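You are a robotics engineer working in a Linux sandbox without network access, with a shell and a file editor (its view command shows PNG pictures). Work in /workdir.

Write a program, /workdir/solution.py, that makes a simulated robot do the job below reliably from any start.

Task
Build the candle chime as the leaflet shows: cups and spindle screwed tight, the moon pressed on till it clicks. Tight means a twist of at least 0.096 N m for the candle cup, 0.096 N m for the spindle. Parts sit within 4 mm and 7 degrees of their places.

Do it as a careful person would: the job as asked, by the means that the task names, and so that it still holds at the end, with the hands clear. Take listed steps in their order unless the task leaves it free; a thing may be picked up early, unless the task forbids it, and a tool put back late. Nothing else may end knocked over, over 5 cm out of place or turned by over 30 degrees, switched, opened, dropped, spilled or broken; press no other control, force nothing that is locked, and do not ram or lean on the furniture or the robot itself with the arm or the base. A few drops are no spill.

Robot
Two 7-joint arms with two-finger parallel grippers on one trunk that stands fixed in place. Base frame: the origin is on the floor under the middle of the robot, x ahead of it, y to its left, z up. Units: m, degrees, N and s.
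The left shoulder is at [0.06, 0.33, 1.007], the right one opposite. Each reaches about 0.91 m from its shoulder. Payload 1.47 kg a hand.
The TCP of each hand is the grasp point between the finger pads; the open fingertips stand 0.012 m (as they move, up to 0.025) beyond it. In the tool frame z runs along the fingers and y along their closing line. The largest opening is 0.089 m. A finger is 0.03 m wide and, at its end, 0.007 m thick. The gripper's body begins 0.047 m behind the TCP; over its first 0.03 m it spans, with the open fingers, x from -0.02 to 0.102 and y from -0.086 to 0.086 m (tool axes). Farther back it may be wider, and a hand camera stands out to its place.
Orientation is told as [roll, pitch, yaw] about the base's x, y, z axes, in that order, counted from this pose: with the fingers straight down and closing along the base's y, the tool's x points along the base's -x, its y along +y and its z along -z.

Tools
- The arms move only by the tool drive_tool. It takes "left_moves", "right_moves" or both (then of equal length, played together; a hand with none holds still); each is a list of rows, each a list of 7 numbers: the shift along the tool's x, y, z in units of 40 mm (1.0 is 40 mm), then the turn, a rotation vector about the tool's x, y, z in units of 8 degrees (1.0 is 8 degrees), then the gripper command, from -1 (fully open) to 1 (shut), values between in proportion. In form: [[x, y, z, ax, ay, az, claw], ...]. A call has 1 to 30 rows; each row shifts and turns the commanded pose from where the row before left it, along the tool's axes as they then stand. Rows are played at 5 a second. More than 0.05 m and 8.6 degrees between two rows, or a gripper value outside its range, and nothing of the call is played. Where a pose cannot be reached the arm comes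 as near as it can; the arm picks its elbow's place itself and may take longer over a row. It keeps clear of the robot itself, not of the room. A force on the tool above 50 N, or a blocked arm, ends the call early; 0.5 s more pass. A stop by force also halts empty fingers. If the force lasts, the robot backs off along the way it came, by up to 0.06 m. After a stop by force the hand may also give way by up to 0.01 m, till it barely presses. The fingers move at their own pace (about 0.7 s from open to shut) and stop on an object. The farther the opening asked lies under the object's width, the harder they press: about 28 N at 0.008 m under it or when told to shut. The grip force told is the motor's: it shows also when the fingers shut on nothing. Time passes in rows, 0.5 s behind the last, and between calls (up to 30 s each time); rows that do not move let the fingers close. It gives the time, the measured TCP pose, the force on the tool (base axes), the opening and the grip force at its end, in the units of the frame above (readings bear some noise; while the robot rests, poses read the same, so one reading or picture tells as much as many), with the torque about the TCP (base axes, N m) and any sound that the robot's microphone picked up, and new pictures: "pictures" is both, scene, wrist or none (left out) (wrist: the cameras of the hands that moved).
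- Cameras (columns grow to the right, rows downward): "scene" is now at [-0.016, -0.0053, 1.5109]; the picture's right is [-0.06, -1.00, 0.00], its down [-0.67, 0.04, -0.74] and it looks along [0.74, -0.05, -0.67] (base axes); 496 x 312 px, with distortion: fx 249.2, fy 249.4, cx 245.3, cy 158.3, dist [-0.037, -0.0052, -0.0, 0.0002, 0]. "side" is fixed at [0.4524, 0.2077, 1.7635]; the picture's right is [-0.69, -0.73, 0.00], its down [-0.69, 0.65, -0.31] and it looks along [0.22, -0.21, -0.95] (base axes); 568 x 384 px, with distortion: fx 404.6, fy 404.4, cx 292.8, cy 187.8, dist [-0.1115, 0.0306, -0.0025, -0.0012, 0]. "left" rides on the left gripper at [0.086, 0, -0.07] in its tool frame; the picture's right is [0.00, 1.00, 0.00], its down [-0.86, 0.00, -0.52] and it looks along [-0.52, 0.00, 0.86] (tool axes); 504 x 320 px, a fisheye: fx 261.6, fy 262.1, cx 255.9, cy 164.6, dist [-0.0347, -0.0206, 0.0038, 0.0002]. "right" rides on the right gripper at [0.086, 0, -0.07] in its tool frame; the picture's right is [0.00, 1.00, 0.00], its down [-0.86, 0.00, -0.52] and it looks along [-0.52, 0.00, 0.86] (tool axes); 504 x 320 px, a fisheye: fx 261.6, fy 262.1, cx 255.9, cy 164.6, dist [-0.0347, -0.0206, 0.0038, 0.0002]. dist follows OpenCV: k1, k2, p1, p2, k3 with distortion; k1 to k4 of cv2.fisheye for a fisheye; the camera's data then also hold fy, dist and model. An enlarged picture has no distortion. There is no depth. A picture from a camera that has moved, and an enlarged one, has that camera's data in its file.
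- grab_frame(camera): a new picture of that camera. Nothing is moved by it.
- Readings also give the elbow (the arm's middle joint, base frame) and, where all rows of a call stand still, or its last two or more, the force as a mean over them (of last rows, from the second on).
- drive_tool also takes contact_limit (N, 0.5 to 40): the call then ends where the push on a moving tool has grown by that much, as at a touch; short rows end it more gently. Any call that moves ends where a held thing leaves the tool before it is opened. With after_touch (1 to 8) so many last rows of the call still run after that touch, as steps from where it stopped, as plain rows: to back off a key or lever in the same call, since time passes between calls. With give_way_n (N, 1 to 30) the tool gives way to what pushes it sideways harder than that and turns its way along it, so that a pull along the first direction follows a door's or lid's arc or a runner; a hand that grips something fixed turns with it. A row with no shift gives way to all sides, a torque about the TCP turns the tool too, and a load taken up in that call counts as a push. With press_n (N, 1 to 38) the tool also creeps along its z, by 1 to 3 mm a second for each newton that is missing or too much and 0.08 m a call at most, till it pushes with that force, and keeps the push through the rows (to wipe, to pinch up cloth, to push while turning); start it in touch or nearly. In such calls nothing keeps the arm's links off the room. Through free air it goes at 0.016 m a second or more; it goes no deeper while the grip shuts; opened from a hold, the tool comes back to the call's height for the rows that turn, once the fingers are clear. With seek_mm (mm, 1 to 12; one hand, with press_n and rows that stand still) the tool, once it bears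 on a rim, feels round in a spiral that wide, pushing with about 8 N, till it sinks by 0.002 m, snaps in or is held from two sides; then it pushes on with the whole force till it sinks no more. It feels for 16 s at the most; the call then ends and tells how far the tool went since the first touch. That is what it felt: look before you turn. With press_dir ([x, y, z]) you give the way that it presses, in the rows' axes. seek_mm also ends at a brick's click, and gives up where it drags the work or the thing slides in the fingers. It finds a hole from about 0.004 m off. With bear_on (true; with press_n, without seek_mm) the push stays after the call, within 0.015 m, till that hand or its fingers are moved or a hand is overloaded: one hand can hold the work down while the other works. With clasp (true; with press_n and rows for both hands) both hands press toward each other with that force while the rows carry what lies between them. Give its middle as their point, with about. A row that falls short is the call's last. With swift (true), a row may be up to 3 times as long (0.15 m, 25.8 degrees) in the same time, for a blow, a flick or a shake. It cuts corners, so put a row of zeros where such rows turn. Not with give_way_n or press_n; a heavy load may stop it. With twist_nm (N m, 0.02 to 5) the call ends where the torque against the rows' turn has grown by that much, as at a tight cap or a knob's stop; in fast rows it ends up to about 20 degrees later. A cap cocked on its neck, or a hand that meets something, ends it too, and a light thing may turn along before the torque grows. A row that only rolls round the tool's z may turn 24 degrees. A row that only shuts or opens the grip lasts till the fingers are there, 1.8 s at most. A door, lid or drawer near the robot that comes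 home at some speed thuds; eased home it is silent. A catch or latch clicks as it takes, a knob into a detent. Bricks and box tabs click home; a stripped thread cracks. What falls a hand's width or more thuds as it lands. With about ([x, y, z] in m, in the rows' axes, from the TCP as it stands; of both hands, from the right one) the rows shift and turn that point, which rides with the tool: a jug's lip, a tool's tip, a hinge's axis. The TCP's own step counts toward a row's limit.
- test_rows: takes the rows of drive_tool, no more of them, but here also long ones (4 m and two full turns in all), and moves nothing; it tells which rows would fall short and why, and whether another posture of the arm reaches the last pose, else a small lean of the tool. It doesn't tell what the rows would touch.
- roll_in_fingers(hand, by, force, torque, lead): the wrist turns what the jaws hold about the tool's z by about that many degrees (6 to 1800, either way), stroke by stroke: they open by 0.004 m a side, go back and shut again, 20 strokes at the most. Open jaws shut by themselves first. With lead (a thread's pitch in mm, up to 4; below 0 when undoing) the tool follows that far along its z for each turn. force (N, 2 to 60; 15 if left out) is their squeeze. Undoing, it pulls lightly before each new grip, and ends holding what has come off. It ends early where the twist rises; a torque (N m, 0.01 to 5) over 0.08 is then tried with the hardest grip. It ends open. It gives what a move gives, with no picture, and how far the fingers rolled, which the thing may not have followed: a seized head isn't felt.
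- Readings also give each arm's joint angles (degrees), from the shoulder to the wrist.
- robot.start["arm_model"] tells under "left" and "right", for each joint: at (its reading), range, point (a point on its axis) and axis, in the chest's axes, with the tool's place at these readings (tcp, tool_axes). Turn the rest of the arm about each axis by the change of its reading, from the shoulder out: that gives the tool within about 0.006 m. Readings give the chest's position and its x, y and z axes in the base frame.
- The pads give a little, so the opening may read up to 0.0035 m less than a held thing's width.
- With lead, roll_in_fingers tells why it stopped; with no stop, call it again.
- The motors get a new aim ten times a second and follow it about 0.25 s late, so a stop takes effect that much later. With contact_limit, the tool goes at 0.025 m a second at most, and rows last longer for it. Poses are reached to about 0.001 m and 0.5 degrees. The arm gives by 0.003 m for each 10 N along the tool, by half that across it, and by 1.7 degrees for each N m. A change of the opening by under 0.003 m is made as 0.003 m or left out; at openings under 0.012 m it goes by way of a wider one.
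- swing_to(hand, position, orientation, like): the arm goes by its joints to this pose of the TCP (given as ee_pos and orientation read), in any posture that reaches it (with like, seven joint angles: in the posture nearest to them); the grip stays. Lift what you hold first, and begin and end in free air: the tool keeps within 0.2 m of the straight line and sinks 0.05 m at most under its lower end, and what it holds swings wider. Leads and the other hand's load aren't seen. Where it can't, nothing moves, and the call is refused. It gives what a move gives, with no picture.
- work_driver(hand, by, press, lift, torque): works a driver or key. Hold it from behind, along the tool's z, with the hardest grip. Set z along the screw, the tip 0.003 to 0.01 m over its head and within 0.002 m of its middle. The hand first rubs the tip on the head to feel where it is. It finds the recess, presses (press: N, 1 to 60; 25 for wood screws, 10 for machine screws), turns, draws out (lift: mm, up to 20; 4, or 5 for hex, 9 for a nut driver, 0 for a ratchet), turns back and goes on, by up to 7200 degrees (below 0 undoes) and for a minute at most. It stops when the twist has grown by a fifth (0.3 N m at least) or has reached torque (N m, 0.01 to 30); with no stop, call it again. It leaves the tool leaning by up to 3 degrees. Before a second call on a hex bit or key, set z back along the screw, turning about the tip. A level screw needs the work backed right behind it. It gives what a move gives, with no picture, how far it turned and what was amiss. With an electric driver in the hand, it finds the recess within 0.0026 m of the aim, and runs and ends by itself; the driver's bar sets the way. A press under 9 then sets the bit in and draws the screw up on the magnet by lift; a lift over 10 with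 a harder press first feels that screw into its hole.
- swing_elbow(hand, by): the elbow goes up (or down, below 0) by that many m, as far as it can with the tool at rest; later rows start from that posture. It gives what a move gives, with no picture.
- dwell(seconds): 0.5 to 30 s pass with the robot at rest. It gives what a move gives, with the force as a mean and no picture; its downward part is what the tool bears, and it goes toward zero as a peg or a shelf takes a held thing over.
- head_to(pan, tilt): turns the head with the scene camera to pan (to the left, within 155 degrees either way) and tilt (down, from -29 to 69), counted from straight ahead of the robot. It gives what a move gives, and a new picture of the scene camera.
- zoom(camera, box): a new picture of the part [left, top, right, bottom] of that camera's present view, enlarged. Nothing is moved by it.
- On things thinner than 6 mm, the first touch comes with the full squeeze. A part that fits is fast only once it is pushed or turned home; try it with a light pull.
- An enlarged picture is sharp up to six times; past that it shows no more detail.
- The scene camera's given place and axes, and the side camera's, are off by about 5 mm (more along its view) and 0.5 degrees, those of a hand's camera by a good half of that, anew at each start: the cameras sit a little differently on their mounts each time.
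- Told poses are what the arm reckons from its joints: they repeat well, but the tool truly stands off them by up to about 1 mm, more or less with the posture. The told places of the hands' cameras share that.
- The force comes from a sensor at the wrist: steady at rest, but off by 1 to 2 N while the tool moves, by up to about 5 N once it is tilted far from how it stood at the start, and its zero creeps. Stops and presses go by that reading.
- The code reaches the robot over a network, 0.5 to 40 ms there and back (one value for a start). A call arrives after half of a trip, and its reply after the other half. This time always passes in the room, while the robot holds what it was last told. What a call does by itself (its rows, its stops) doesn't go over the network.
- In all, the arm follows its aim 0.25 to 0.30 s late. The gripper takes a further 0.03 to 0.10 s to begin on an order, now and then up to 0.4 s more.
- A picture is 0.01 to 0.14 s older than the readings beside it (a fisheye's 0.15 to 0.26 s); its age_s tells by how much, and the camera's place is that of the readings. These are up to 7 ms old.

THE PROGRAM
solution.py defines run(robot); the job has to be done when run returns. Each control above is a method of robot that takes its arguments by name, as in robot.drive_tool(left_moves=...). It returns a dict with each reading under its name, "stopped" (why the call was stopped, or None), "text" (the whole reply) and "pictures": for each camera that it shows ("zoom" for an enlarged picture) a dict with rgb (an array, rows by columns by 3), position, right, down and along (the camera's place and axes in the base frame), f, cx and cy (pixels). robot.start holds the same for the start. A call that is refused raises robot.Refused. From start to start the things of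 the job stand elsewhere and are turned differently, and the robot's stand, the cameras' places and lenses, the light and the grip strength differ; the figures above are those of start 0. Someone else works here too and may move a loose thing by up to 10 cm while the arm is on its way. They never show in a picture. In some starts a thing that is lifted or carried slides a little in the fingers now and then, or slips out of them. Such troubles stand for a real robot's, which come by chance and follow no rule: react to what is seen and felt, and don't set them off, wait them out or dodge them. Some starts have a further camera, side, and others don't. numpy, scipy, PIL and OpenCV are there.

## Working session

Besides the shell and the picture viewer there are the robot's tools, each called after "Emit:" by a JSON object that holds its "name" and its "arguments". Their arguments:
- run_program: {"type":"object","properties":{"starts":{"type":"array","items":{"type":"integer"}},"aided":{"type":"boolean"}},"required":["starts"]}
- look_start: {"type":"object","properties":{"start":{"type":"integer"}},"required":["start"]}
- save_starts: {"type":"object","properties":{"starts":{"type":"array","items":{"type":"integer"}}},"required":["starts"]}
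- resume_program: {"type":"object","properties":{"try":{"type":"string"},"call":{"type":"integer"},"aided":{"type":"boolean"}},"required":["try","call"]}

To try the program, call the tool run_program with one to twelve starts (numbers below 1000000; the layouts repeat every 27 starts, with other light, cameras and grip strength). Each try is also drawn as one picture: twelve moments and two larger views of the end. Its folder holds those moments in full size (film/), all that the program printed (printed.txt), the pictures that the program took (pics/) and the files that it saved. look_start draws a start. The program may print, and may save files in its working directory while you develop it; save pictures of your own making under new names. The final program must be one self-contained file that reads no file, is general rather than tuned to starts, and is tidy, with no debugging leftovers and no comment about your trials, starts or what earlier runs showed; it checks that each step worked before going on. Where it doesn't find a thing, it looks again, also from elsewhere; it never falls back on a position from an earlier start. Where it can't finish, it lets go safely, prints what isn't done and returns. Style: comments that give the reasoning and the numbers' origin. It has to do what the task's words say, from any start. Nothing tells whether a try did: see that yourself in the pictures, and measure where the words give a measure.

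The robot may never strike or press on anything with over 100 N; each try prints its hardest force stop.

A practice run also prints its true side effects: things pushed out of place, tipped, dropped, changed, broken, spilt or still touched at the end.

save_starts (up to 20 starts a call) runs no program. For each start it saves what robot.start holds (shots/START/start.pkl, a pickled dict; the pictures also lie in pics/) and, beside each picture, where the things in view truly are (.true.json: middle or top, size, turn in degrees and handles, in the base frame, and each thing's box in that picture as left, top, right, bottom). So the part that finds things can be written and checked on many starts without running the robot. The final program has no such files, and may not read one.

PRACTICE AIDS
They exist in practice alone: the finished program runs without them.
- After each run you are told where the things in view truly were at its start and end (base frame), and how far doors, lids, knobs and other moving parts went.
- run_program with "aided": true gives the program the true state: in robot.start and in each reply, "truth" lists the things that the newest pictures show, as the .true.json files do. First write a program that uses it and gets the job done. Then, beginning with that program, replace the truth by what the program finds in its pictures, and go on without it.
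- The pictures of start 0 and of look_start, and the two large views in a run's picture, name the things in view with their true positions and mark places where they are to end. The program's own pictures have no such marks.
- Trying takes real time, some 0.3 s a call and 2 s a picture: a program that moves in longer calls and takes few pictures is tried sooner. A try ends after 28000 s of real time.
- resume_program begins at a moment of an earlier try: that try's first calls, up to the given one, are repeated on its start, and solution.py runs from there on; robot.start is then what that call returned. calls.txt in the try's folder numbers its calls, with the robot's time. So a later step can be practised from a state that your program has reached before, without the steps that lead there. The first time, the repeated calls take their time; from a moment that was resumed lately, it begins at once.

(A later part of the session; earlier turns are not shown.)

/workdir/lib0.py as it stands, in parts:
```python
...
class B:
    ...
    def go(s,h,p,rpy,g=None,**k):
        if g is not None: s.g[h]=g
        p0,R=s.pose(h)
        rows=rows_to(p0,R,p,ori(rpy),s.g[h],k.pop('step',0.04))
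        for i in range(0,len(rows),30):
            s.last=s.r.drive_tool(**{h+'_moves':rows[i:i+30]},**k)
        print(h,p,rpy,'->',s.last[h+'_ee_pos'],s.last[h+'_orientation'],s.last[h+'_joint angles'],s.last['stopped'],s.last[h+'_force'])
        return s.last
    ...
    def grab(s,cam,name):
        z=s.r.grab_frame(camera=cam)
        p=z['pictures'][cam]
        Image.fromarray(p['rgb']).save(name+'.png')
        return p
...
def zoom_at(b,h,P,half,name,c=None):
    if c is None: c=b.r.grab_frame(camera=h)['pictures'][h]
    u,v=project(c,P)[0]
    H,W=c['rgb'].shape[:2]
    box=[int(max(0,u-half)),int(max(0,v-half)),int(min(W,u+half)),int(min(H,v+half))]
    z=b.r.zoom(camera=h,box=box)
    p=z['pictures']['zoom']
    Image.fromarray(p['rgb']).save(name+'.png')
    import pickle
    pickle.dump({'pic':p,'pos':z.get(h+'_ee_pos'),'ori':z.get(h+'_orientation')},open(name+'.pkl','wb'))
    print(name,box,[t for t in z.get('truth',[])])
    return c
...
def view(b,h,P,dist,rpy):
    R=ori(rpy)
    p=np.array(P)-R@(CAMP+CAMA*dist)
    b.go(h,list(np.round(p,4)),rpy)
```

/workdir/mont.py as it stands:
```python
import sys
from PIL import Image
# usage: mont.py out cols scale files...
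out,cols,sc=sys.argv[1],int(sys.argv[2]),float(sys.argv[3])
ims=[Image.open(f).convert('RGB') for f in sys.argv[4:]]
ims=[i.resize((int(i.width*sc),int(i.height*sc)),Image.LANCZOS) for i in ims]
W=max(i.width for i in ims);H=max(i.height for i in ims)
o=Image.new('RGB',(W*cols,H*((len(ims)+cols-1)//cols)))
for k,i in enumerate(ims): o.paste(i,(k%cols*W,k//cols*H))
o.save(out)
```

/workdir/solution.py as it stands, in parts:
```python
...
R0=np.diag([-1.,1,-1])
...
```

View /workdir/pics/m.png

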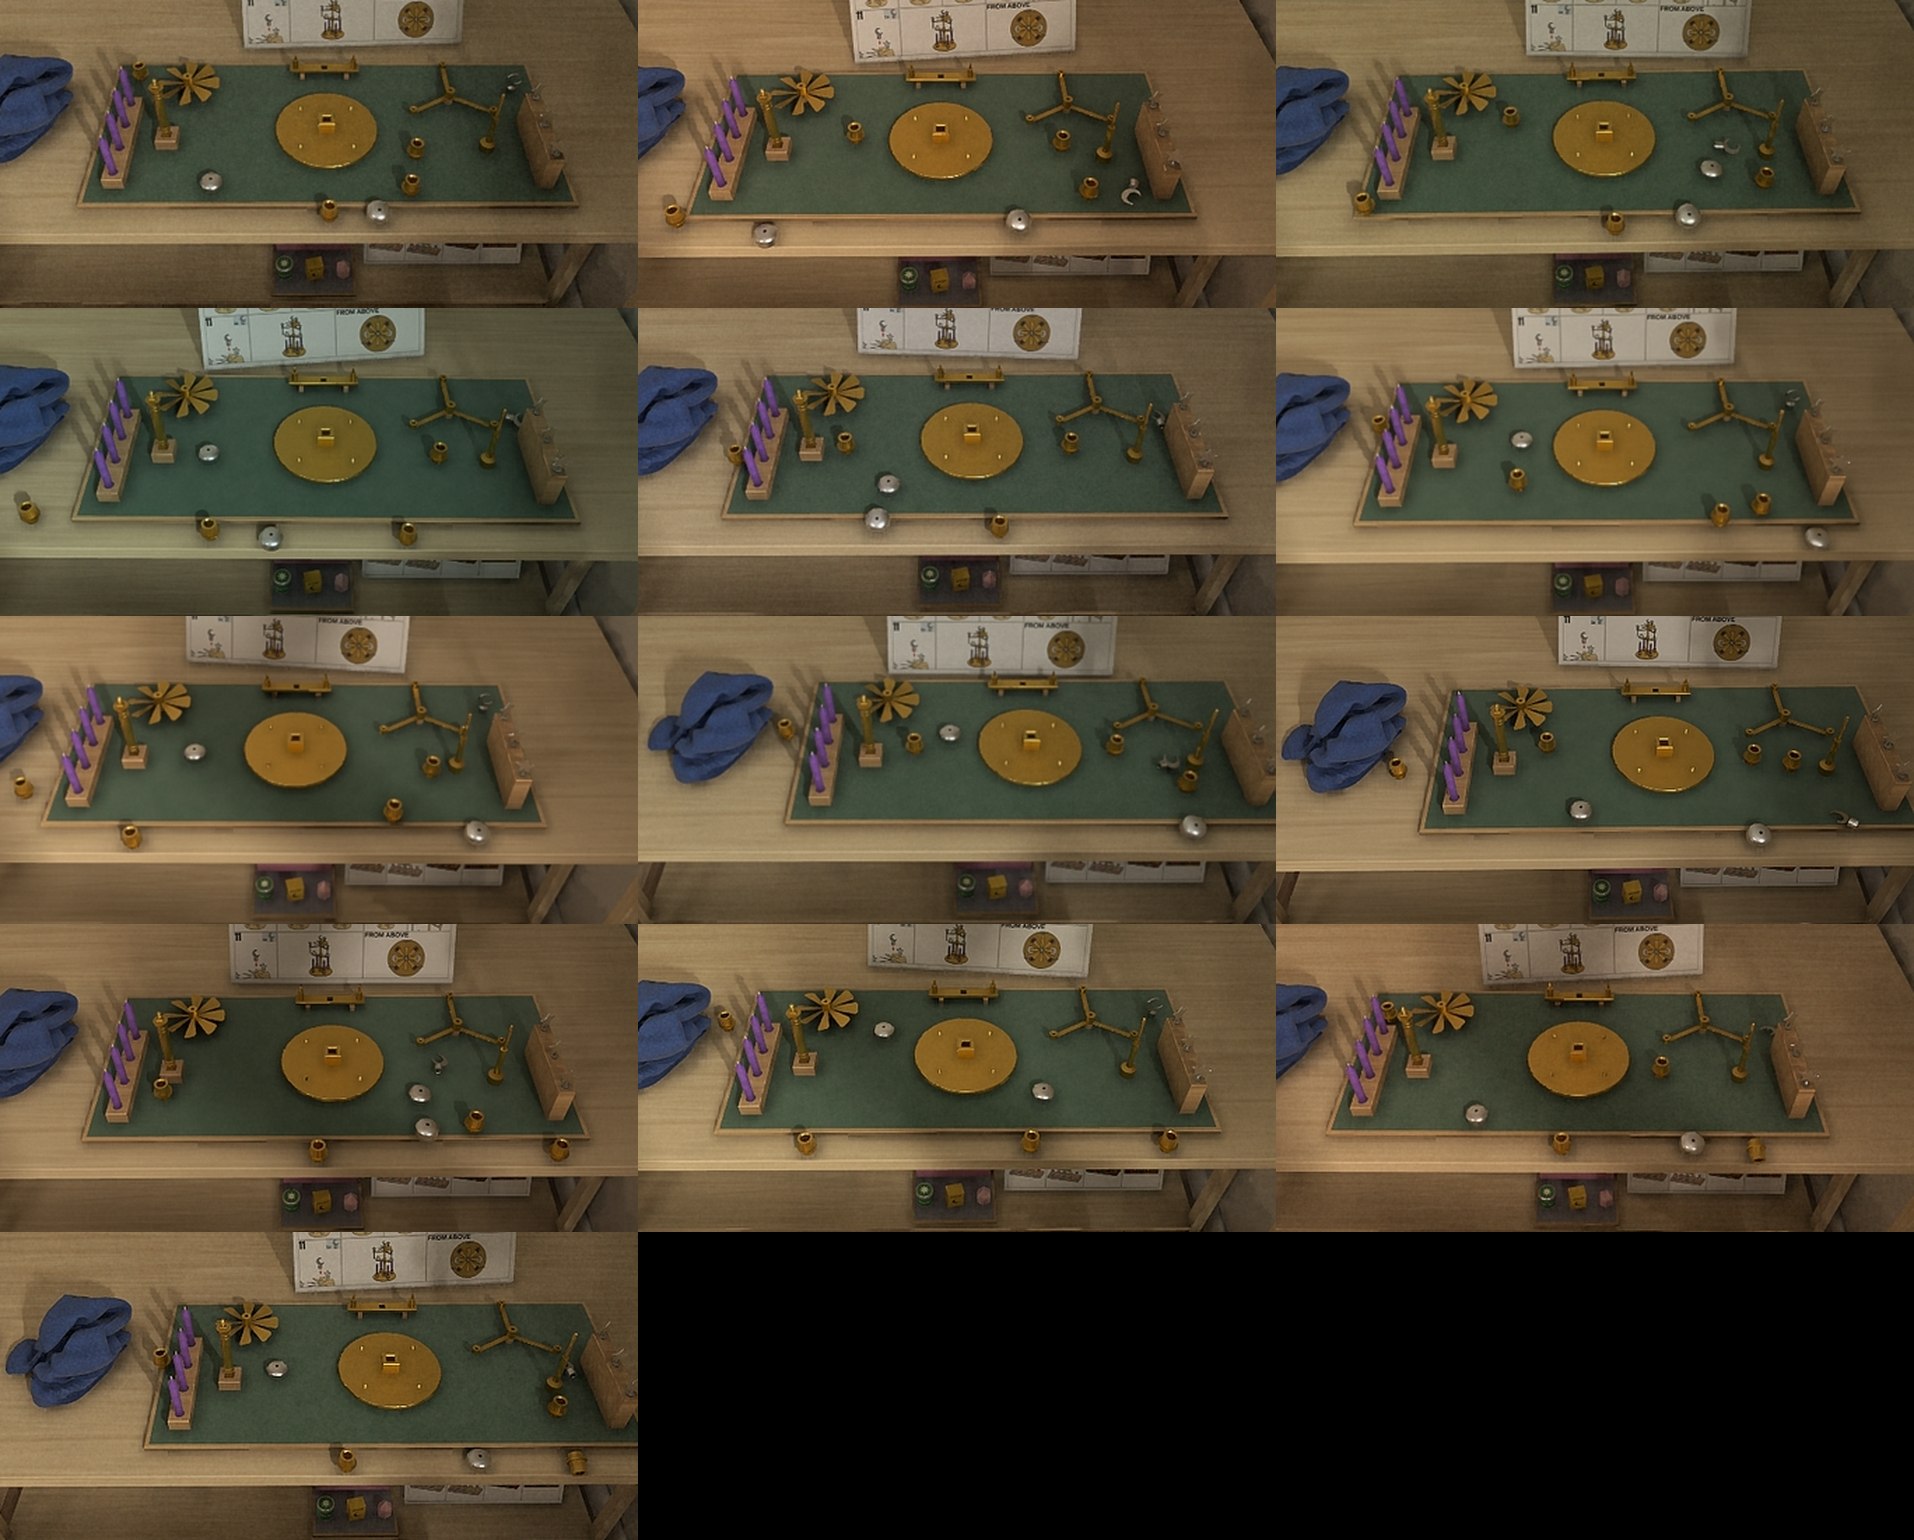

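```bash
cd /workdir
cat > ex.py <<'E'
def still(b,h,n=3):
    b.last=b.r.drive_tool(**{h+'_moves':[[0,0,0,0,0,0,b.g[h]]]*n}); return b.last
def run(robot):
    b=B(robot)
    b.go('left',[0.40,0.35,1.05],[0,0,0])
    h='right'
    b.go(h,[0.55,-0.15,1.0],[0,0,0])
    for i in range(4):
        r=robot.dwell(seconds=0.5); print(r['t'],r['right_ee_pos'],r['right_orientation'])
    for i in range(3):
        r=still(b,h); print('still',r['t'],r['right_ee_pos'],r['right_orientation'])
    for ax in (0,1,2):
      for d in (0.0005,0.0005,0.0005,-0.0005,-0.0005,-0.0005,0.002,-0.002):
        row=[0,0,0,0,0,0,-1]; row[ax]=d/0.04
        r=robot.drive_tool(right_moves=[row]); a=r['right_ee_pos']
        r=robot.dwell(seconds=0.5); print('step',ax,d,a,r['right_ee_pos'],r['right_orientation'])
    b.last=r
    # gripper pictures: left camera looks at right gripper
    b.go('right',[0.55,-0.10,1.0],[0,0,0])
    P=[0.55,-0.10,1.04]
    view(b,'left',P,0.30,[0,-59,-90]); still(b,'left')
    k=0
    for yaw in (0,90):
        b.go('right',[0.55,-0.10,1.0],[0,0,yaw])
        for g in (-1,0,0.5,1):
            b.g['right']=g; r=still(b,'right',6); print(g,r['right_width'],r['right_gripper_force'])
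            c=zoom_at(b,'left',[0.55,-0.10,1.03],85,'grip%d'%k); k+=1
        b.grab('left','gripall%d'%yaw)
E
sed -i "s/    print(name,box,\[t for t in z.get('truth',\[\])\])/    pass/" lib0.py
cat lib0.py ex.py > solution.py
```

```text
(no output)
```

Emit:
{"name": "run_program", "arguments": {"starts": [0]}}

```text
start 0: the program ran to its end; ended at 79 s after 88 calls; force stops 0; side effects: none; picture: runs/006_start0/film.png
truly, at the start (base frame, m): chime candle middle [0.587, 0.29, 0.798], turned -90.0 degrees; chime candle middle [0.637, 0.29, 0.798], turned -90.0 degrees; chime candle middle [0.687, 0.29, 0.798], turned -90.0 degrees; chime candle middle [0.737, 0.29, 0.798], turned -90.0 degrees; chime column middle [0.667, 0.22, 0.819], turned -90.0 degrees; bell bar middle [0.837, -0.04, 0.776], turned -90.0 degrees; dome bell middle [0.742, 0.109, 0.757], turned -17.0 degrees; dome bell middle [0.513, -0.139, 0.748], turned 46.0 degrees; star carrier middle [0.782, -0.255, 0.769], turned -90.0 degrees; star striker middle [0.582, -0.375, 0.8], turned -105.0 degrees; star striker middle [0.642, -0.375, 0.8], turned -85.0 degrees; star striker middle [0.702, -0.375, 0.8], turned -65.0 degrees; vane wheel middle [0.792, 0.2, 0.771], turned -90.0 degrees; candle cup middle [0.6, 0.361, 0.755], turned 58.0 degrees; candle cup middle [0.526, 0.143, 0.755], turned -19.0 degrees; candle cup middle [0.748, -0.374, 0.764], turned 23.0 degrees
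truly, at the end (base frame, m): chime candle middle [0.587, 0.29, 0.798], turned -90.0 degrees; chime candle middle [0.637, 0.29, 0.798], turned -90.0 degrees; chime candle middle [0.687, 0.29, 0.798], turned -90.0 degrees; chime candle middle [0.737, 0.29, 0.798], turned -90.0 degrees; chime column middle [0.667, 0.22, 0.819], turned -90.0 degrees; bell bar middle [0.837, -0.04, 0.776], turned -90.0 degrees; dome bell middle [0.742, 0.109, 0.757], turned -17.0 degrees; dome bell middle [0.513, -0.139, 0.748], turned 46.0 degrees; star carrier middle [0.782, -0.255, 0.769], turned -90.0 degrees; star striker middle [0.582, -0.375, 0.8], turned -105.0 degrees; star striker middle [0.642, -0.375, 0.8], turned -85.0 degrees; star striker middle [0.702, -0.375, 0.8], turned -65.0 degrees; vane wheel middle [0.792, 0.2, 0.771], turned -90.0 degrees; candle cup middle [0.6, 0.361, 0.755], turned 58.0 degrees; candle cup middle [0.526, 0.143, 0.755], turned -19.0 degrees; candle cup middle [0.748, -0.374, 0.764], turned 23.0 degrees
0] [0.0, 0.0, 0.0]
step 0 0.0005 [0.5487, -0.1503, 1.0] [0.5487, -0.1503, 1.0] [0.0, 0.0, 0.0]
step 0 -0.0005 [0.5487, -0.1503, 1.0] [0.5487, -0.1503, 1.0] [0.0, 0.0, 0.0]
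step 0 -0.0005 [0.5493, -0.1501, 0.9999] [0.549, -0.1499, 1.0001] [0.0, 0.0, 0.0]
step 0 -0.0005 [0.55, -0.1501, 1.0] [0.55, -0.15, 1.0001] [0.0, 0.0, 0.0]
step 0 0.002 [0.548, -0.1499, 1.0004] [0.548, -0.15, 1.0004] [0.0, 0.0, 0.0]
step 0 -0.002 [0.5498, -0.1502, 1.0002] [0.5499, -0.1501, 1.0003] [0.0, 0.0, 0.0]
step 1 0.0005 [0.5502, -0.149, 1.0001] [0.5502, -0.1489, 1.0] [0.0, 0.0, 0.0]
step 1 0.0005 [0.5502, -0.1489, 1.0] [0.5502, -0.1489, 1.0] [0.0, 0.0, 0.0]
step 1 0.0005 [0.5502, -0.1489, 1.0] [0.5499, -0.148, 0.9999] [0.0, 0.0, 0.0]
step 1 -0.0005 [0.55, -0.1492, 0.9999] [0.55, -0.1491, 0.9999] [0.0, 0.0, 0.0]
step 1 -0.0005 [0.55, -0.1491, 0.9999] [0.55, -0.1491, 0.9999] [0.0, 0.0, 0.0]
step 1 -0.0005 [0.5498, -0.1503, 0.9999] [0.5498, -0.1502, 0.9999] [0.0, 0.0, 0.0]
step 1 0.002 [0.5498, -0.1481, 1.0003] [0.5498, -0.1482, 1.0003] [0.0, 0.0, 0.0]
step 1 -0.002 [0.5499, -0.1503, 1.0] [0.5499, -0.1502, 1.0] [0.0, 0.0, 0.0]
step 2 0.0005 [0.5499, -0.1502, 1.0] [0.5499, -0.1502, 1.0] [0.0, 0.0, 0.0]
step 2 0.0005 [0.5498, -0.1499, 0.9989] [0.5498, -0.15, 0.9989] [0.0, 0.0, 0.0]
step 2 0.0005 [0.5498, -0.15, 0.9989] [0.5498, -0.15, 0.9989] [0.0, 0.0, 0.0]
step 2 -0.0005 [0.5498, -0.15, 0.9989] [0.5498, -0.15, 0.9989] [0.0, 0.0, 0.0]
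step 2 -0.0005 [0.5498, -0.1502, 1.0] [0.5499, -0.1502, 1.0002] [0.0, 0.0, 0.0]
step 2 -0.0005 [0.5499, -0.1502, 1.0002] [0.5499, -0.1502, 1.0002] [0.0, 0.0, 0.0]
step 2 0.002 [0.5501, -0.1499, 0.9978] [0.5501, -0.15, 0.9979] [0.0, 0.0, 0.0]
step 2 -0.002 [0.55, -0.15, 1.0] [0.5501, -0.15, 0.9999] [0.0, 0.0, 0.0]
right [0.55, -0.1, 1.0] [0, 0, 0] -> [0.5499, -0.0998, 0.9998] [-0.1, 0.0, 0.0] [38.7, 13.2, -15.2, 95.6, 3.5, 71.7, -157.2] None [0.2, -0.3, -0.4]
left [np.float64(0.55), np.float64(0.0957), np.float64(1.0772)] [0, -59, -90] -> [0.5078, 0.1649, 1.0699] [-14.2, -43.0, -56.1] [131.5, -115.7, -40.5, 121.0, -79.8, 100.4, -175.3] None [0.0, 0.0, -0.1]
right [0.55, -0.1, 1.0] [0, 0, 0] -> [0.5497, -0.0998, 0.9998] [0.0, 0.0, 0.0] [38.7, 13.1, -15.2, 95.7, 3.6, 71.7, -157.3] None [0.1, -0.3, -0.1]
-1 0.0887 0.0
0 0.0439 0.0
0.5 0.022 0.1
1 0.0 21.1
right [0.55, -0.1, 1.0] [0, 0, 90] -> [0.5489, -0.1004, 0.9978] [0.3, 0.2, 63.3] [-22.5, 87.8, 124.7, 89.2, -87.5, 124.9, -175.0] None [0.1, -0.5, -0.1]
-1 0.0887 0.1
0 0.0448 0.0
0.5 0.0229 0.1
1 0.0 22.8
```

```bash
cd /workdir; R=$(ls -d runs/*|tail -1); cat $R/printed.txt | sed 's/np.float64//g'; python3 -c "
from PIL import Image
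R='$R/'
o=Image.new('RGB',(2016,1008+320))
for k in range(8): o.paste(Image.open(R+'grip%d.png'%k).rotate(180),(504*(k%4),504*(k//4)))
o.paste(Image.open(R+'gripall0.png').rotate(180),(0,1008));o.paste(Image.open(R+'gripall90.png').rotate(180),(504,1008))
o.save('pics/m.png')"
```

```text
left [0.4, 0.35, 1.05] [0, 0, 0] -> [0.3997, 0.3503, 1.0497] [-0.2, 0.0, 0.0] [30.4, -31.0, -26.4, 128.7, -13.3, 79.8, -170.2] None [-0.3, -0.2, 0.5]
right [0.55, -0.15, 1.0] [0, 0, 0] -> [0.5499, -0.15, 1.0007] [0.0, 0.1, 0.0] [36.8, 9.4, -18.1, 100.4, 3.1, 70.8, -162.1] None [0.0, -0.1, 0.5]
3.3 [0.5496, -0.1503, 1.0] [0.0, 0.0, 0.0]
4.3 [0.5496, -0.1503, 1.0001] [0.0, 0.0, 0.0]
5.3 [0.5496, -0.1503, 1.0001] [0.0, 0.0, 0.0]
6.3 [0.5496, -0.1503, 1.0001] [0.0, 0.0, 0.0]
still 7.4 [0.5496, -0.1503, 1.0001] [0.0, 0.0, 0.0]
still 8.6 [0.5496, -0.1503, 1.0001] [0.0, 0.0, 0.0]
still 9.7 [0.5496, -0.1503, 1.0] [0.0, 0.0, 0.0]
step 0 0.0005 [0.5496, -0.1503, 1.0001] [0.5496, -0.1503, 1.0] [0.0, 0.0, 0.0]
step 0 0.0005 [0.5487, -0.1502, 1.0001] [0.5487, -0.1503, 1.0] [0.0, 0.0, 0.0]
step 0 0.0005 [0.5487, -0.1503, 1.0] [0.5487, -0.1503, 1.0] [0.0, 0.0, 0.0]
step 0 -0.0005 [0.5487, -0.1503, 1.0] [0.5487, -0.1503, 1.0] [0.0, 0.0, 0.0]
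step 0 -0.0005 [0.5493, -0.1501, 0.9999] [0.549, -0.1499, 1.0001] [0.0, 0.0, 0.0]
step 0 -0.0005 [0.55, -0.1501, 1.0] [0.55, -0.15, 1.0001] [0.0, 0.0, 0.0]
step 0 0.002 [0.548, -0.1499, 1.0004] [0.548, -0.15, 1.0004] [0.0, 0.0, 0.0]
step 0 -0.002 [0.5498, -0.1502, 1.0002] [0.5499, -0.1501, 1.0003] [0.0, 0.0, 0.0]
step 1 0.0005 [0.5502, -0.149, 1.0001] [0.5502, -0.1489, 1.0] [0.0, 0.0, 0.0]
step 1 0.0005 [0.5502, -0.1489, 1.0] [0.5502, -0.1489, 1.0] [0.0, 0.0, 0.0]
step 1 0.0005 [0.5502, -0.1489, 1.0] [0.5499, -0.148, 0.9999] [0.0, 0.0, 0.0]
step 1 -0.0005 [0.55, -0.1492, 0.9999] [0.55, -0.1491, 0.9999] [0.0, 0.0, 0.0]
step 1 -0.0005 [0.55, -0.1491, 0.9999] [0.55, -0.1491, 0.9999] [0.0, 0.0, 0.0]
step 1 -0.0005 [0.5498, -0.1503, 0.9999] [0.5498, -0.1502, 0.9999] [0.0, 0.0, 0.0]
step 1 0.002 [0.5498, -0.1481, 1.0003] [0.5498, -0.1482, 1.0003] [0.0, 0.0, 0.0]
step 1 -0.002 [0.5499, -0.1503, 1.0] [0.5499, -0.1502, 1.0] [0.0, 0.0, 0.0]
step 2 0.0005 [0.5499, -0.1502, 1.0] [0.5499, -0.1502, 1.0] [0.0, 0.0, 0.0]
step 2 0.0005 [0.5498, -0.1499, 0.9989] [0.5498, -0.15, 0.9989] [0.0, 0.0, 0.0]
step 2 0.0005 [0.5498, -0.15, 0.9989] [0.5498, -0.15, 0.9989] [0.0, 0.0, 0.0]
step 2 -0.0005 [0.5498, -0.15, 0.9989] [0.5498, -0.15, 0.9989] [0.0, 0.0, 0.0]
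step 2 -0.0005 [0.5498, -0.1502, 1.0] [0.5499, -0.1502, 1.0002] [0.0, 0.0, 0.0]
step 2 -0.0005 [0.5499, -0.1502, 1.0002] [0.5499, -0.1502, 1.0002] [0.0, 0.0, 0.0]
step 2 0.002 [0.5501, -0.1499, 0.9978] [0.5501, -0.15, 0.9979] [0.0, 0.0, 0.0]
step 2 -0.002 [0.55, -0.15, 1.0] [0.5501, -0.15, 0.9999] [0.0, 0.0, 0.0]
right [0.55, -0.1, 1.0] [0, 0, 0] -> [0.5499, -0.0998, 0.9998] [-0.1, 0.0, 0.0] [38.7, 13.2, -15.2, 95.6, 3.5, 71.7, -157.2] None [0.2, -0.3, -0.4]
left [(0.55), (0.0957), (1.0772)] [0, -59, -90] -> [0.5078, 0.1649, 1.0699] [-14.2, -43.0, -56.1] [131.5, -115.7, -40.5, 121.0, -79.8, 100.4, -175.3] None [0.0, 0.0, -0.1]
right [0.55, -0.1, 1.0] [0, 0, 0] -> [0.5497, -0.0998, 0.9998] [0.0, 0.0, 0.0] [38.7, 13.1, -15.2, 95.7, 3.6, 71.7, -157.3] None [0.1, -0.3, -0.1]
-1 0.0887 0.0
0 0.0439 0.0
0.5 0.022 0.1
1 0.0 21.1
right [0.55, -0.1, 1.0] [0, 0, 90] -> [0.5489, -0.1004, 0.9978] [0.3, 0.2, 63.3] [-22.5, 87.8, 124.7, 89.2, -87.5, 124.9, -175.0] None [0.1, -0.5, -0.1]
-1 0.0887 0.1
0 0.0448 0.0
0.5 0.0229 0.1
1 0.0 22.8
```

View /workdir/pics/m.png

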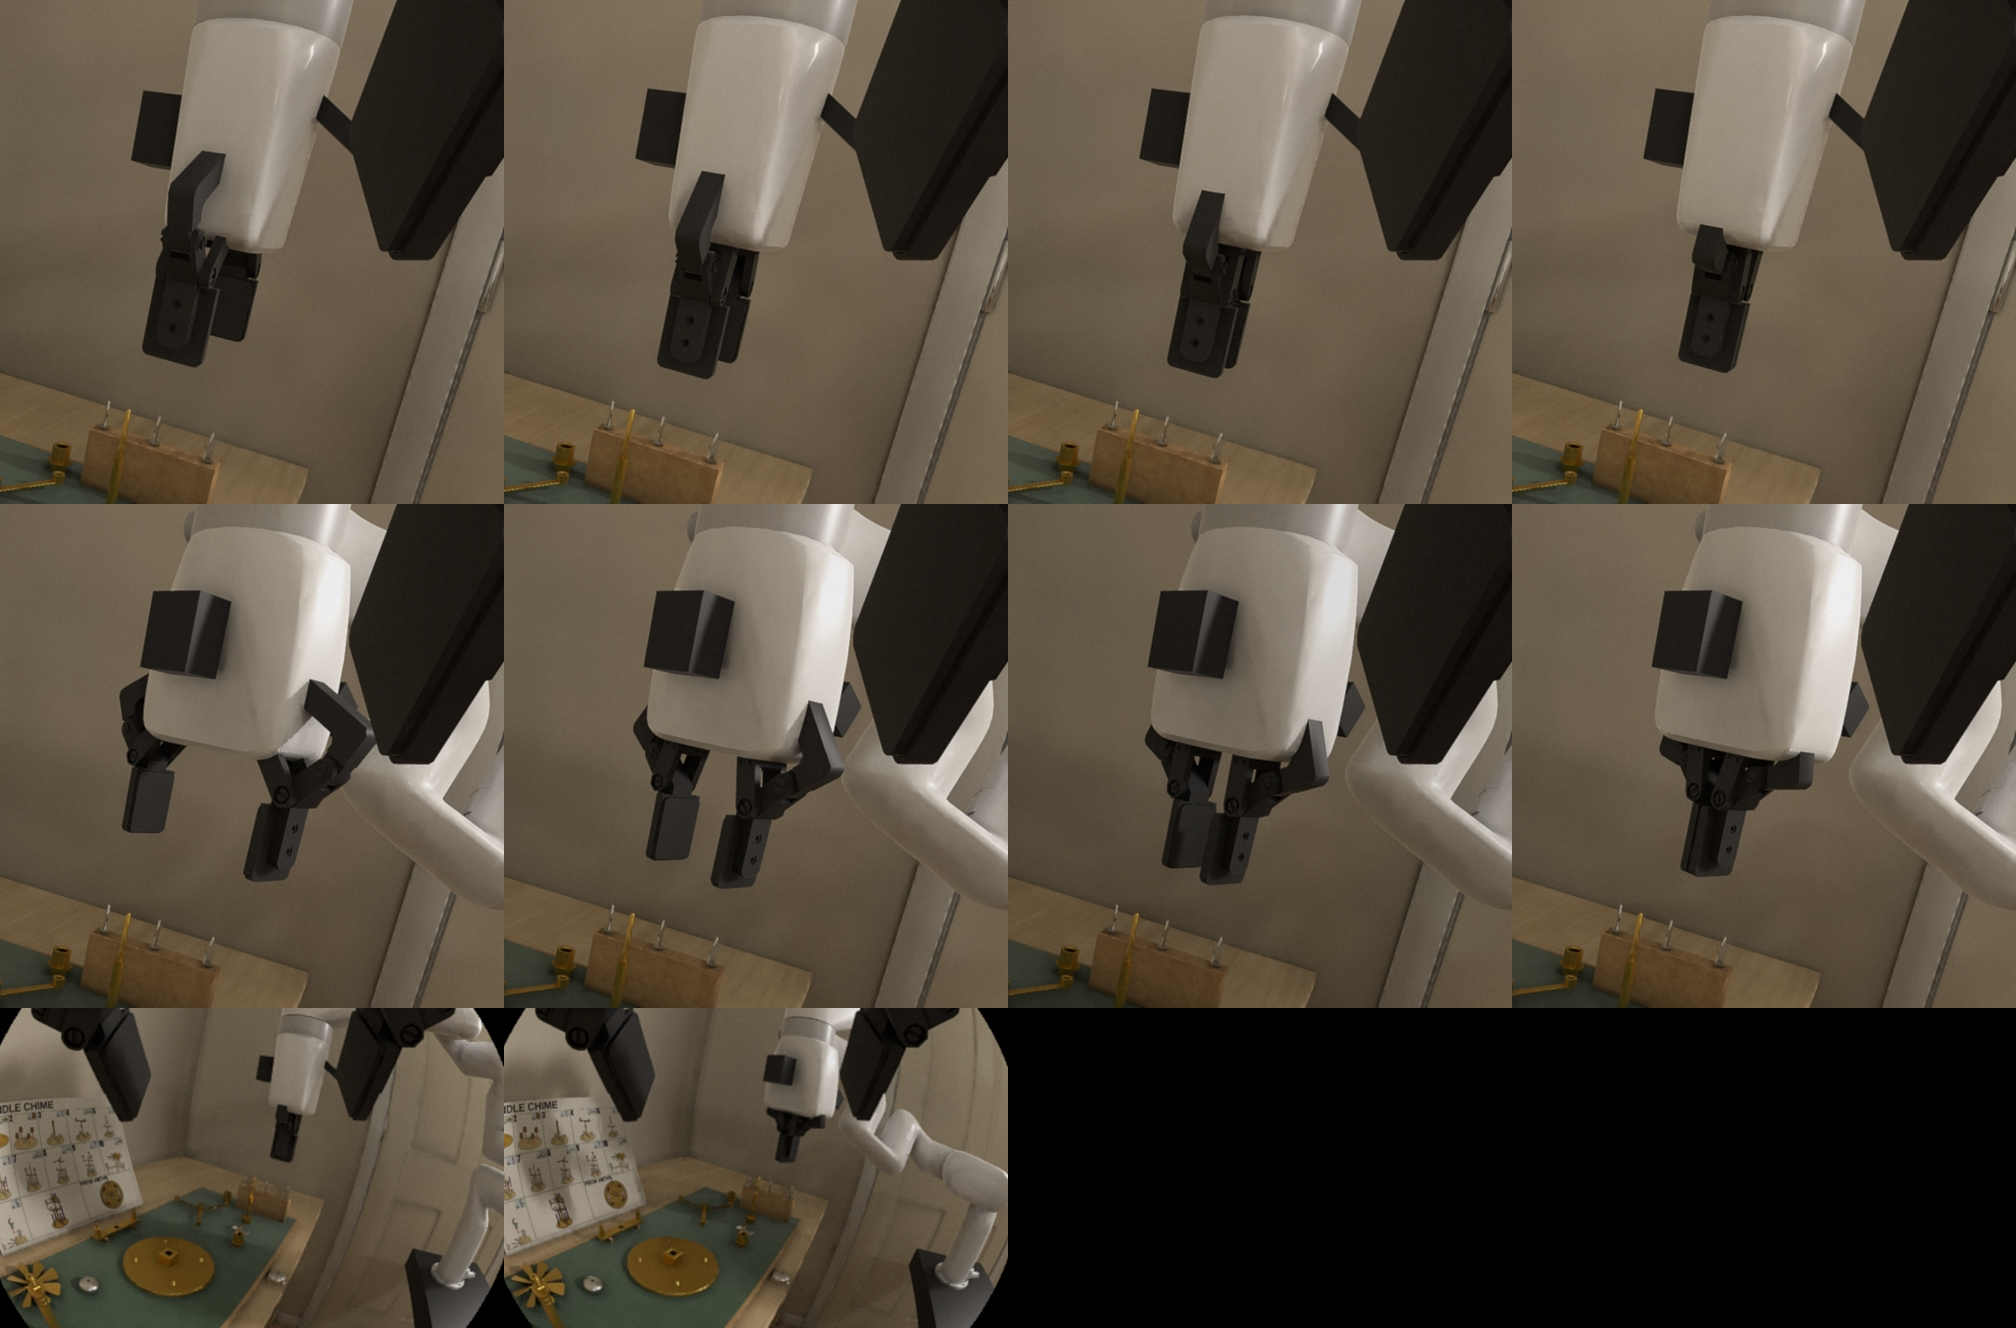

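```bash
cd /workdir
cat > lib1.py <<'E'
import numpy as np, cv2, time, pickle
from scipy.spatial.transform import Rotation as Rot
from PIL import Image
np.set_printoptions(precision=4,suppress=True,linewidth=150)
D=np.diag([1.,-1,-1]); R0=np.diag([-1.,1,-1])
SH={'left':np.array([.06,.33,1.007]),'right':np.array([.06,-.33,1.007])}
def ori(rpy): return Rot.from_euler('xyz',rpy,degrees=True).as_matrix()@R0
def tool(phi,th=0,rho=0): return Rot.from_euler('ZYX',[phi,-th,rho],degrees=True).as_matrix()@D
def angles(R):
    a=Rot.from_matrix(R@D).as_euler('ZYX',degrees=True); a[1]*=-1; return a
def az(h,p): d=p-SH[h]; return np.degrees(np.arctan2(d[1],d[0]))
def wrap(a): return (a+180)%360-180
def reach(h,p,R):
    z=R[:,2]; d=p-.247*z-SH[h]; a=d@z; r=np.linalg.norm(d-a*z)
    return np.hypot(a,r-.076)
def project(c,P):
    P=np.atleast_2d(np.array(P,float))-c['position']
    q=np.stack([P@c['right'],P@c['down'],P@c['along']],1)
    K=np.array([[c['f'],0,c['cx']],[0,c.get('fy',c['f']),c['cy']],[0,0,1.]])
    m=c.get('model')
    if m=='fisheye':
        return cv2.fisheye.projectPoints(q[None],np.zeros(3),np.zeros(3),K,np.array(c['dist'],float))[0][0]
    d=np.array(c['dist'],float) if m else np.zeros(5)
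    return cv2.projectPoints(q,np.zeros(3),np.zeros(3),K,d)[0][:,0]
CAMP=np.array([0.086,0,-0.07]);CAMA=np.array([-0.5164,0,0.8564])
class H:
    def __init__(s,robot,h):
        s.r=robot;s.h=h;s.last=robot.start;s.sync()
        s.w=0.089 if s.last[h+'_width']>0.085 else 0
        s.c0=robot.start['pictures'].get(h)
    def meas(s): return np.array(s.last[s.h+'_ee_pos']),ori(s.last[s.h+'_orientation'])
    def sync(s): s.p,s.R=s.meas()
    def g(s): return float(np.clip(1-2*s.w/.089,-1,1))
    def play(s,poses,still=0,**k):
        rows=[]
        for p,R in poses:
            rows.append([*map(float,s.R.T@(p-s.p)/.04),*map(float,np.degrees(Rot.from_matrix(s.R.T@R).as_rotvec())/8),s.g()])
            s.p,s.R=p,R
        rows+=[[0,0,0,0,0,0,s.g()]]*still
        for i in range(0,len(rows),30):
            s.last=s.r.drive_tool(**{s.h+'_moves':rows[i:i+30]},**k)
            if s.last['stopped']: break
        if s.last['stopped'] or 'press_n' in k: s.sync()
        if np.linalg.norm(s.meas()[0]-s.p)>.003: print('OFF',s.h,s.p,s.meas()[0],s.last['stopped']); s.sync()
        return s.last
    def go(s,p,R=None,step=.035,still=0,**k):
        p=np.array(p,float); R=s.R if R is None else R
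        a0,a1=angles(s.R),angles(R)
        z0,z1=az(s.h,s.p),az(s.h,p)
        j7=s.last[s.h+'_joint angles'][6]*(1 if s.h=='right' else -1)
        a0[0]=z0-j7+wrap(a0[0]-z0+j7); a1[0]=z1+wrap(a1[0]-z1)
        n=max(1,int(np.ceil(max(np.linalg.norm(p-s.p)/step,np.linalg.norm(a1-a0)/7.5))))
        return s.play([(s.p+(p-s.p)*t,tool(*(a0+(a1-a0)*t))) for t in np.arange(1,n+1)/n],still,**k)
    def grip(s,w,n=2): s.w=w; return s.play([],n)
    def view(s,P,dist,R,via=None):
        p=np.array(P)-R@(CAMP+CAMA*dist)
        if reach(s.h,p,R)>.64: print('REACH',p,reach(s.h,p,R))
        if via: 
            s.go([*s.p[:2],max(via,s.p[2])]); s.go([*p[:2],max(via,p[2])],R)
        s.go(p,R,still=4)
    def cam(s):
        p,R=s.meas(); c=dict(s.c0)
        c.update(position=p+R@CAMP,right=R[:,1],along=R@CAMA,down=R@np.cross(CAMA,[0,1,0])); return c
    def zoom(s,P,rad,name):
        c=s.cam(); u,v=project(c,P)[0]
        half=max(42,rad/np.linalg.norm(P-c['position'])*261)
        u=np.clip(u,half,504-half);v=np.clip(v,min(half,160),320-min(half,160))
        z=s.r.zoom(camera=s.h,box=[int(u-half),int(max(0,v-half)),int(u+half),int(min(320,v+half))])
        s.last=z; p=z['pictures']['zoom']
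        Image.fromarray(p['rgb']).save(name+'.png')
        pickle.dump({'pic':p,'pos':z[s.h+'_ee_pos'],'ori':z[s.h+'_orientation'],'hand':s.h,'width':z[s.h+'_width'],'joints':z[s.h+'_joint angles']},open(name+'.pkl','wb'))
    def shot(s,P,rad,dist,phi,th,name,via=None):
        s.view(P,dist,tool(phi,th),via); s.zoom(np.array(P),rad,name)
    def say(s,tag=''):
        l=s.last;h=s.h
        print(tag,'t',l['t'],'p',l[h+'_ee_pos'],'a',angles(s.meas()[1]).round(1),'F',l[h+'_force'],'T',l[h+'_torque'],'w',l[h+'_width'],l[h+'_gripper_force'],l['stopped'] or '',{k:v for k,v in l.items() if 'sound' in k or 'hear' in k} or '')
E
cat > ex.py <<'E'
def run(robot):
    L,R=H(robot,'left'),H(robot,'right')
    B=[0.68,-0.04,0.76]
    L.go([0.45,0.35,1.05],tool(90))
    R.go([0.5,-0.2,1.0],tool(-90))
    k=0
    for phi,th,d in [(-150,0,.26),(-90,0,.26),(-30,20,.26),(30,30,.3),(30,30,.2),(90,10,.26),(150,-20,.26),(160,-40,.26)]:
        R.shot(B,.09,d,phi,th,'baseR%d'%k); k+=1; print(R.last['right_joint angles'])
    R.shot([0.638,-0.082,0.76],.01,.16,160,-45,'stud')
    R.shot([0.68,-0.04,0.765],.02,.19,160,-45,'socket')
    R.shot([0.513,-0.139,0.748],.02,.15,150,-57,'bell_side',via=0.9)
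    R.shot([0.655,-0.305,0.81],.07,.2,150,-57,'spindle_side',via=0.95)
    R.shot([0.582,-0.375,0.83],.02,.15,150,-57,'star_side',via=0.95)
    R.shot([0.782,-0.255,0.77],.08,.28,160,-50,'carrier_side',via=0.95)
    R.shot([0.837,-0.04,0.776],.07,.2,165,-48,'bar_side',via=0.95)
    R.shot([0.837,-0.04,0.776],.07,.2,10,45,'bar_top',via=0.95)
    R.shot([0.782,-0.255,0.77],.08,.25,0,31,'carrier_top',via=0.95)
    R.shot([0.64,-0.26,0.755],.03,.22,0,31,'moon_top',via=0.95)
    R.shot([0.642,-0.375,0.82],.09,.24,0,31,'strk_top',via=0.95)
    R.go([0.45,-0.35,1.05],tool(-90))
    k=0
    for phi,th,d in [(120,0,.26),(60,10,.26),(-30,30,.3),(-90,10,.26),(-170,-25,.26)]:
        L.shot(B,.09,d,phi,th,'baseL%d'%k); k+=1; print(L.last['left_joint angles'])
    L.shot([0.526,0.143,0.755],.02,.15,-170,-57,'cup_side',via=0.95)
    L.shot([0.667,0.22,0.82],.075,.2,-160,-57,'column_side',via=0.98)
    L.shot([0.667,0.22,0.872],.02,.15,-160,-57,'coltop_side',via=0.98)
    L.shot([0.587,0.29,0.80],.06,.2,-150,-57,'candle_side',via=0.98)
    L.shot([0.792,0.2,0.771],.06,.28,-140,-50,'vane_side',via=0.98)
    L.shot([0.792,0.2,0.771],.06,.22,0,31,'vane_top',via=0.98)
    L.shot([0.662,0.27,0.80],.11,.28,0,31,'rack_top',via=0.98)
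E
cat lib1.py ex.py > solution.py
```

```text
(no output)
```

Emit:
{"name": "run_program", "arguments": {"starts": [0], "aided": true}}

```text
start 0: the program crashed; ended at 20 s after 6 calls; force stops 0; side effects: none; picture: runs/007_start0/film.png
truly, at the start (base frame, m): chime candle middle [0.587, 0.29, 0.798], turned -90.0 degrees; chime candle middle [0.637, 0.29, 0.798], turned -90.0 degrees; chime candle middle [0.687, 0.29, 0.798], turned -90.0 degrees; chime candle middle [0.737, 0.29, 0.798], turned -90.0 degrees; chime column middle [0.667, 0.22, 0.819], turned -90.0 degrees; bell bar middle [0.837, -0.04, 0.776], turned -90.0 degrees; dome bell middle [0.742, 0.109, 0.757], turned -17.0 degrees; dome bell middle [0.513, -0.139, 0.748], turned 46.0 degrees; star carrier middle [0.782, -0.255, 0.769], turned -90.0 degrees; star striker middle [0.582, -0.375, 0.8], turned -105.0 degrees; star striker middle [0.642, -0.375, 0.8], turned -85.0 degrees; star striker middle [0.702, -0.375, 0.8], turned -65.0 degrees; vane wheel middle [0.792, 0.2, 0.771], turned -90.0 degrees; candle cup middle [0.6, 0.361, 0.755], turned 58.0 degrees; candle cup middle [0.526, 0.143, 0.755], turned -19.0 degrees; candle cup middle [0.748, -0.374, 0.764], turned 23.0 degrees
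truly, at the end (base frame, m): chime candle middle [0.587, 0.29, 0.798], turned -90.0 degrees; chime candle middle [0.637, 0.29, 0.798], turned -90.0 degrees; chime candle middle [0.687, 0.29, 0.798], turned -90.0 degrees; chime candle middle [0.737, 0.29, 0.798], turned -90.0 degrees; chime column middle [0.667, 0.22, 0.819], turned -90.0 degrees; bell bar middle [0.837, -0.04, 0.776], turned -90.0 degrees; dome bell middle [0.742, 0.109, 0.757], turned -17.0 degrees; dome bell middle [0.513, -0.139, 0.748], turned 46.0 degrees; star carrier middle [0.782, -0.255, 0.769], turned -90.0 degrees; star striker middle [0.582, -0.375, 0.8], turned -105.0 degrees; star striker middle [0.642, -0.375, 0.8], turned -85.0 degrees; star striker middle [0.702, -0.375, 0.8], turned -65.0 degrees; vane wheel middle [0.792, 0.2, 0.771], turned -90.0 degrees; candle cup middle [0.6, 0.361, 0.755], turned 58.0 degrees; candle cup middle [0.526, 0.143, 0.755], turned -19.0 degrees; candle cup middle [0.748, -0.374, 0.764], turned 23.0 degrees
Traceback (most recent call last):
  File "solution.py", line 84, in run
    R.shot(B,.09,d,phi,th,'baseR%d'%k); k+=1; print(R.last['right_joint angles'])
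    ~~~~~~^^^^^^^^^^^^^^^^^^^^^^^^^^^^
  File "solution.py", line 73, in shot
    s.view(P,dist,tool(phi,th),via); s.zoom(np.array(P),rad,name)
                                     ~~~~~~^^^^^^^^^^^^^^^^^^^^^^
  File "solution.py", line 71, in zoom
    pickle.dump({'pic':p,'pos':z[s.h+'_ee_pos'],'ori':z[s.h+'_orientation'],'hand':s.h,'width':z[s.h+'_width'],'joints':z[s.h+'_joint angles']},open(name+'.pkl','wb'))
                               ~^^^^^^^^^^^^^^^
KeyError: 'right_ee_pos'
```

```bash
cd /workdir; sed -i "s/        s.last=z; p=z\['pictures'\]\['zoom'\]/        p=z['pictures']['zoom']; z=s.last/" lib1.py; cat lib1.py ex.py > solution.py
```

```text
(no output)
```

Emit:
{"name": "run_program", "arguments": {"starts": [0], "aided": true}}

```text
start 0: the program ran to its end; ended at 144 s after 99 calls; force stops 0; side effects: none; picture: runs/008_start0/film.png
truly, at the start (base frame, m): chime candle middle [0.587, 0.29, 0.798], turned -90.0 degrees; chime candle middle [0.637, 0.29, 0.798], turned -90.0 degrees; chime candle middle [0.687, 0.29, 0.798], turned -90.0 degrees; chime candle middle [0.737, 0.29, 0.798], turned -90.0 degrees; chime column middle [0.667, 0.22, 0.819], turned -90.0 degrees; bell bar middle [0.837, -0.04, 0.776], turned -90.0 degrees; dome bell middle [0.742, 0.109, 0.757], turned -17.0 degrees; dome bell middle [0.513, -0.139, 0.748], turned 46.0 degrees; star carrier middle [0.782, -0.255, 0.769], turned -90.0 degrees; star striker middle [0.582, -0.375, 0.8], turned -105.0 degrees; star striker middle [0.642, -0.375, 0.8], turned -85.0 degrees; star striker middle [0.702, -0.375, 0.8], turned -65.0 degrees; vane wheel middle [0.792, 0.2, 0.771], turned -90.0 degrees; candle cup middle [0.6, 0.361,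 0.755], turned 58.0 degrees; candle cup middle [0.526, 0.143, 0.755], turned -19.0 degrees; candle cup middle [0.748, -0.374, 0.764], turned 23.0 degrees
truly, at the end (base frame, m): chime candle middle [0.587, 0.29, 0.798], turned -90.0 degrees; chime candle middle [0.637, 0.29, 0.798], turned -90.0 degrees; chime candle middle [0.687, 0.29, 0.798], turned -90.0 degrees; chime candle middle [0.737, 0.29, 0.798], turned -90.0 degrees; chime column middle [0.667, 0.22, 0.819], turned -90.0 degrees; bell bar middle [0.837, -0.04, 0.776], turned -90.0 degrees; dome bell middle [0.742, 0.109, 0.757], turned -17.0 degrees; dome bell middle [0.513, -0.139, 0.748], turned 46.0 degrees; star carrier middle [0.782, -0.255, 0.769], turned -90.0 degrees; star striker middle [0.582, -0.375, 0.8], turned -105.0 degrees; star striker middle [0.642, -0.375, 0.8], turned -85.0 degrees; star striker middle [0.702, -0.375, 0.8], turned -65.0 degrees; vane wheel middle [0.792, 0.2, 0.771], turned -90.0 degrees; candle cup middle [0.6, 0.361, 0.755], turned 58.0 degrees; candle cup middle [0.526, 0.143, 0.755], turned -19.0 degrees; candle cup middle [0.748, -0.374, 0.764], turned 23.0 degrees
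[31.4, 36.1, -9.7, 75.7, 6.2, 68.8, 171.2]
[21.5, 43.5, -0.3, 62.9, 0.1, 73.8, 111.4]
[28.7, 37.1, 2.6, 76.2, -22.4, 58.8, 70.9]
[2.5, 19.1, 23.4, 107.8, -9.4, 25.0, 0.1]
[7.5, 28.1, 16.8, 112.3, -15.9, 11.4, 5.0]
[4.9, 51.1, 36.1, 58.0, -19.5, 72.6, -56.7]
[8.8, 36.8, 38.3, 89.2, -47.2, 62.3, -86.6]
[16.6, 29.0, 31.1, 110.1, -73.8, 51.9, -64.7]
OFF right [ 0.7785 -0.0503  0.95  ] [ 0.7559 -0.0228  0.9504] None
OFF right [ 0.7785 -0.0503  0.8598] [ 0.7548 -0.0238  0.9504] None
OFF right [ 0.7447 -0.255   0.95  ] [ 0.7546 -0.0247  0.9503] None
OFF right [ 0.7447 -0.255   0.9157] [ 0.7551 -0.026   0.9503] None
OFF right [ 0.6027 -0.26    0.95  ] [ 0.7526 -0.0281  0.95  ] None
OFF right [ 0.6027 -0.26    0.8707] [ 0.7473 -0.0334  0.9479] None
OFF right [ 0.6047 -0.375   0.9557] [ 0.7351 -0.0593  0.949 ] None
[19.6, 49.4, 18.2, 55.0, -14.0, 77.4, 154.8]
REACH [ 0.6905 -0.0218  0.9187] 0.6650491790661854
OFF left [ 0.6905 -0.0218  0.9187] [ 0.6682 -0.0062  0.9142] None
[28.6, 62.4, 5.2, 29.4, -7.6, 90.6, 127.9]
[16.0, 25.4, 17.0, 98.0, -15.4, 28.2, 11.5]
REACH [ 0.68   -0.061   0.9187] 0.6524267853114595
[24.7, 69.1, 26.8, 20.2, -16.3, 86.7, -55.0]
[36.8, 29.4, 6.5, 97.4, -34.4, 43.1, -103.3]
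OFF left [0.4823 0.1353 0.95  ] [0.4754 0.1322 0.9489] None
OFF left [0.7547 0.2    0.98  ] [0.6899 0.1273 0.9792] None
OFF left [0.7547 0.2    0.8867] [0.6897 0.1283 0.9781] None
```

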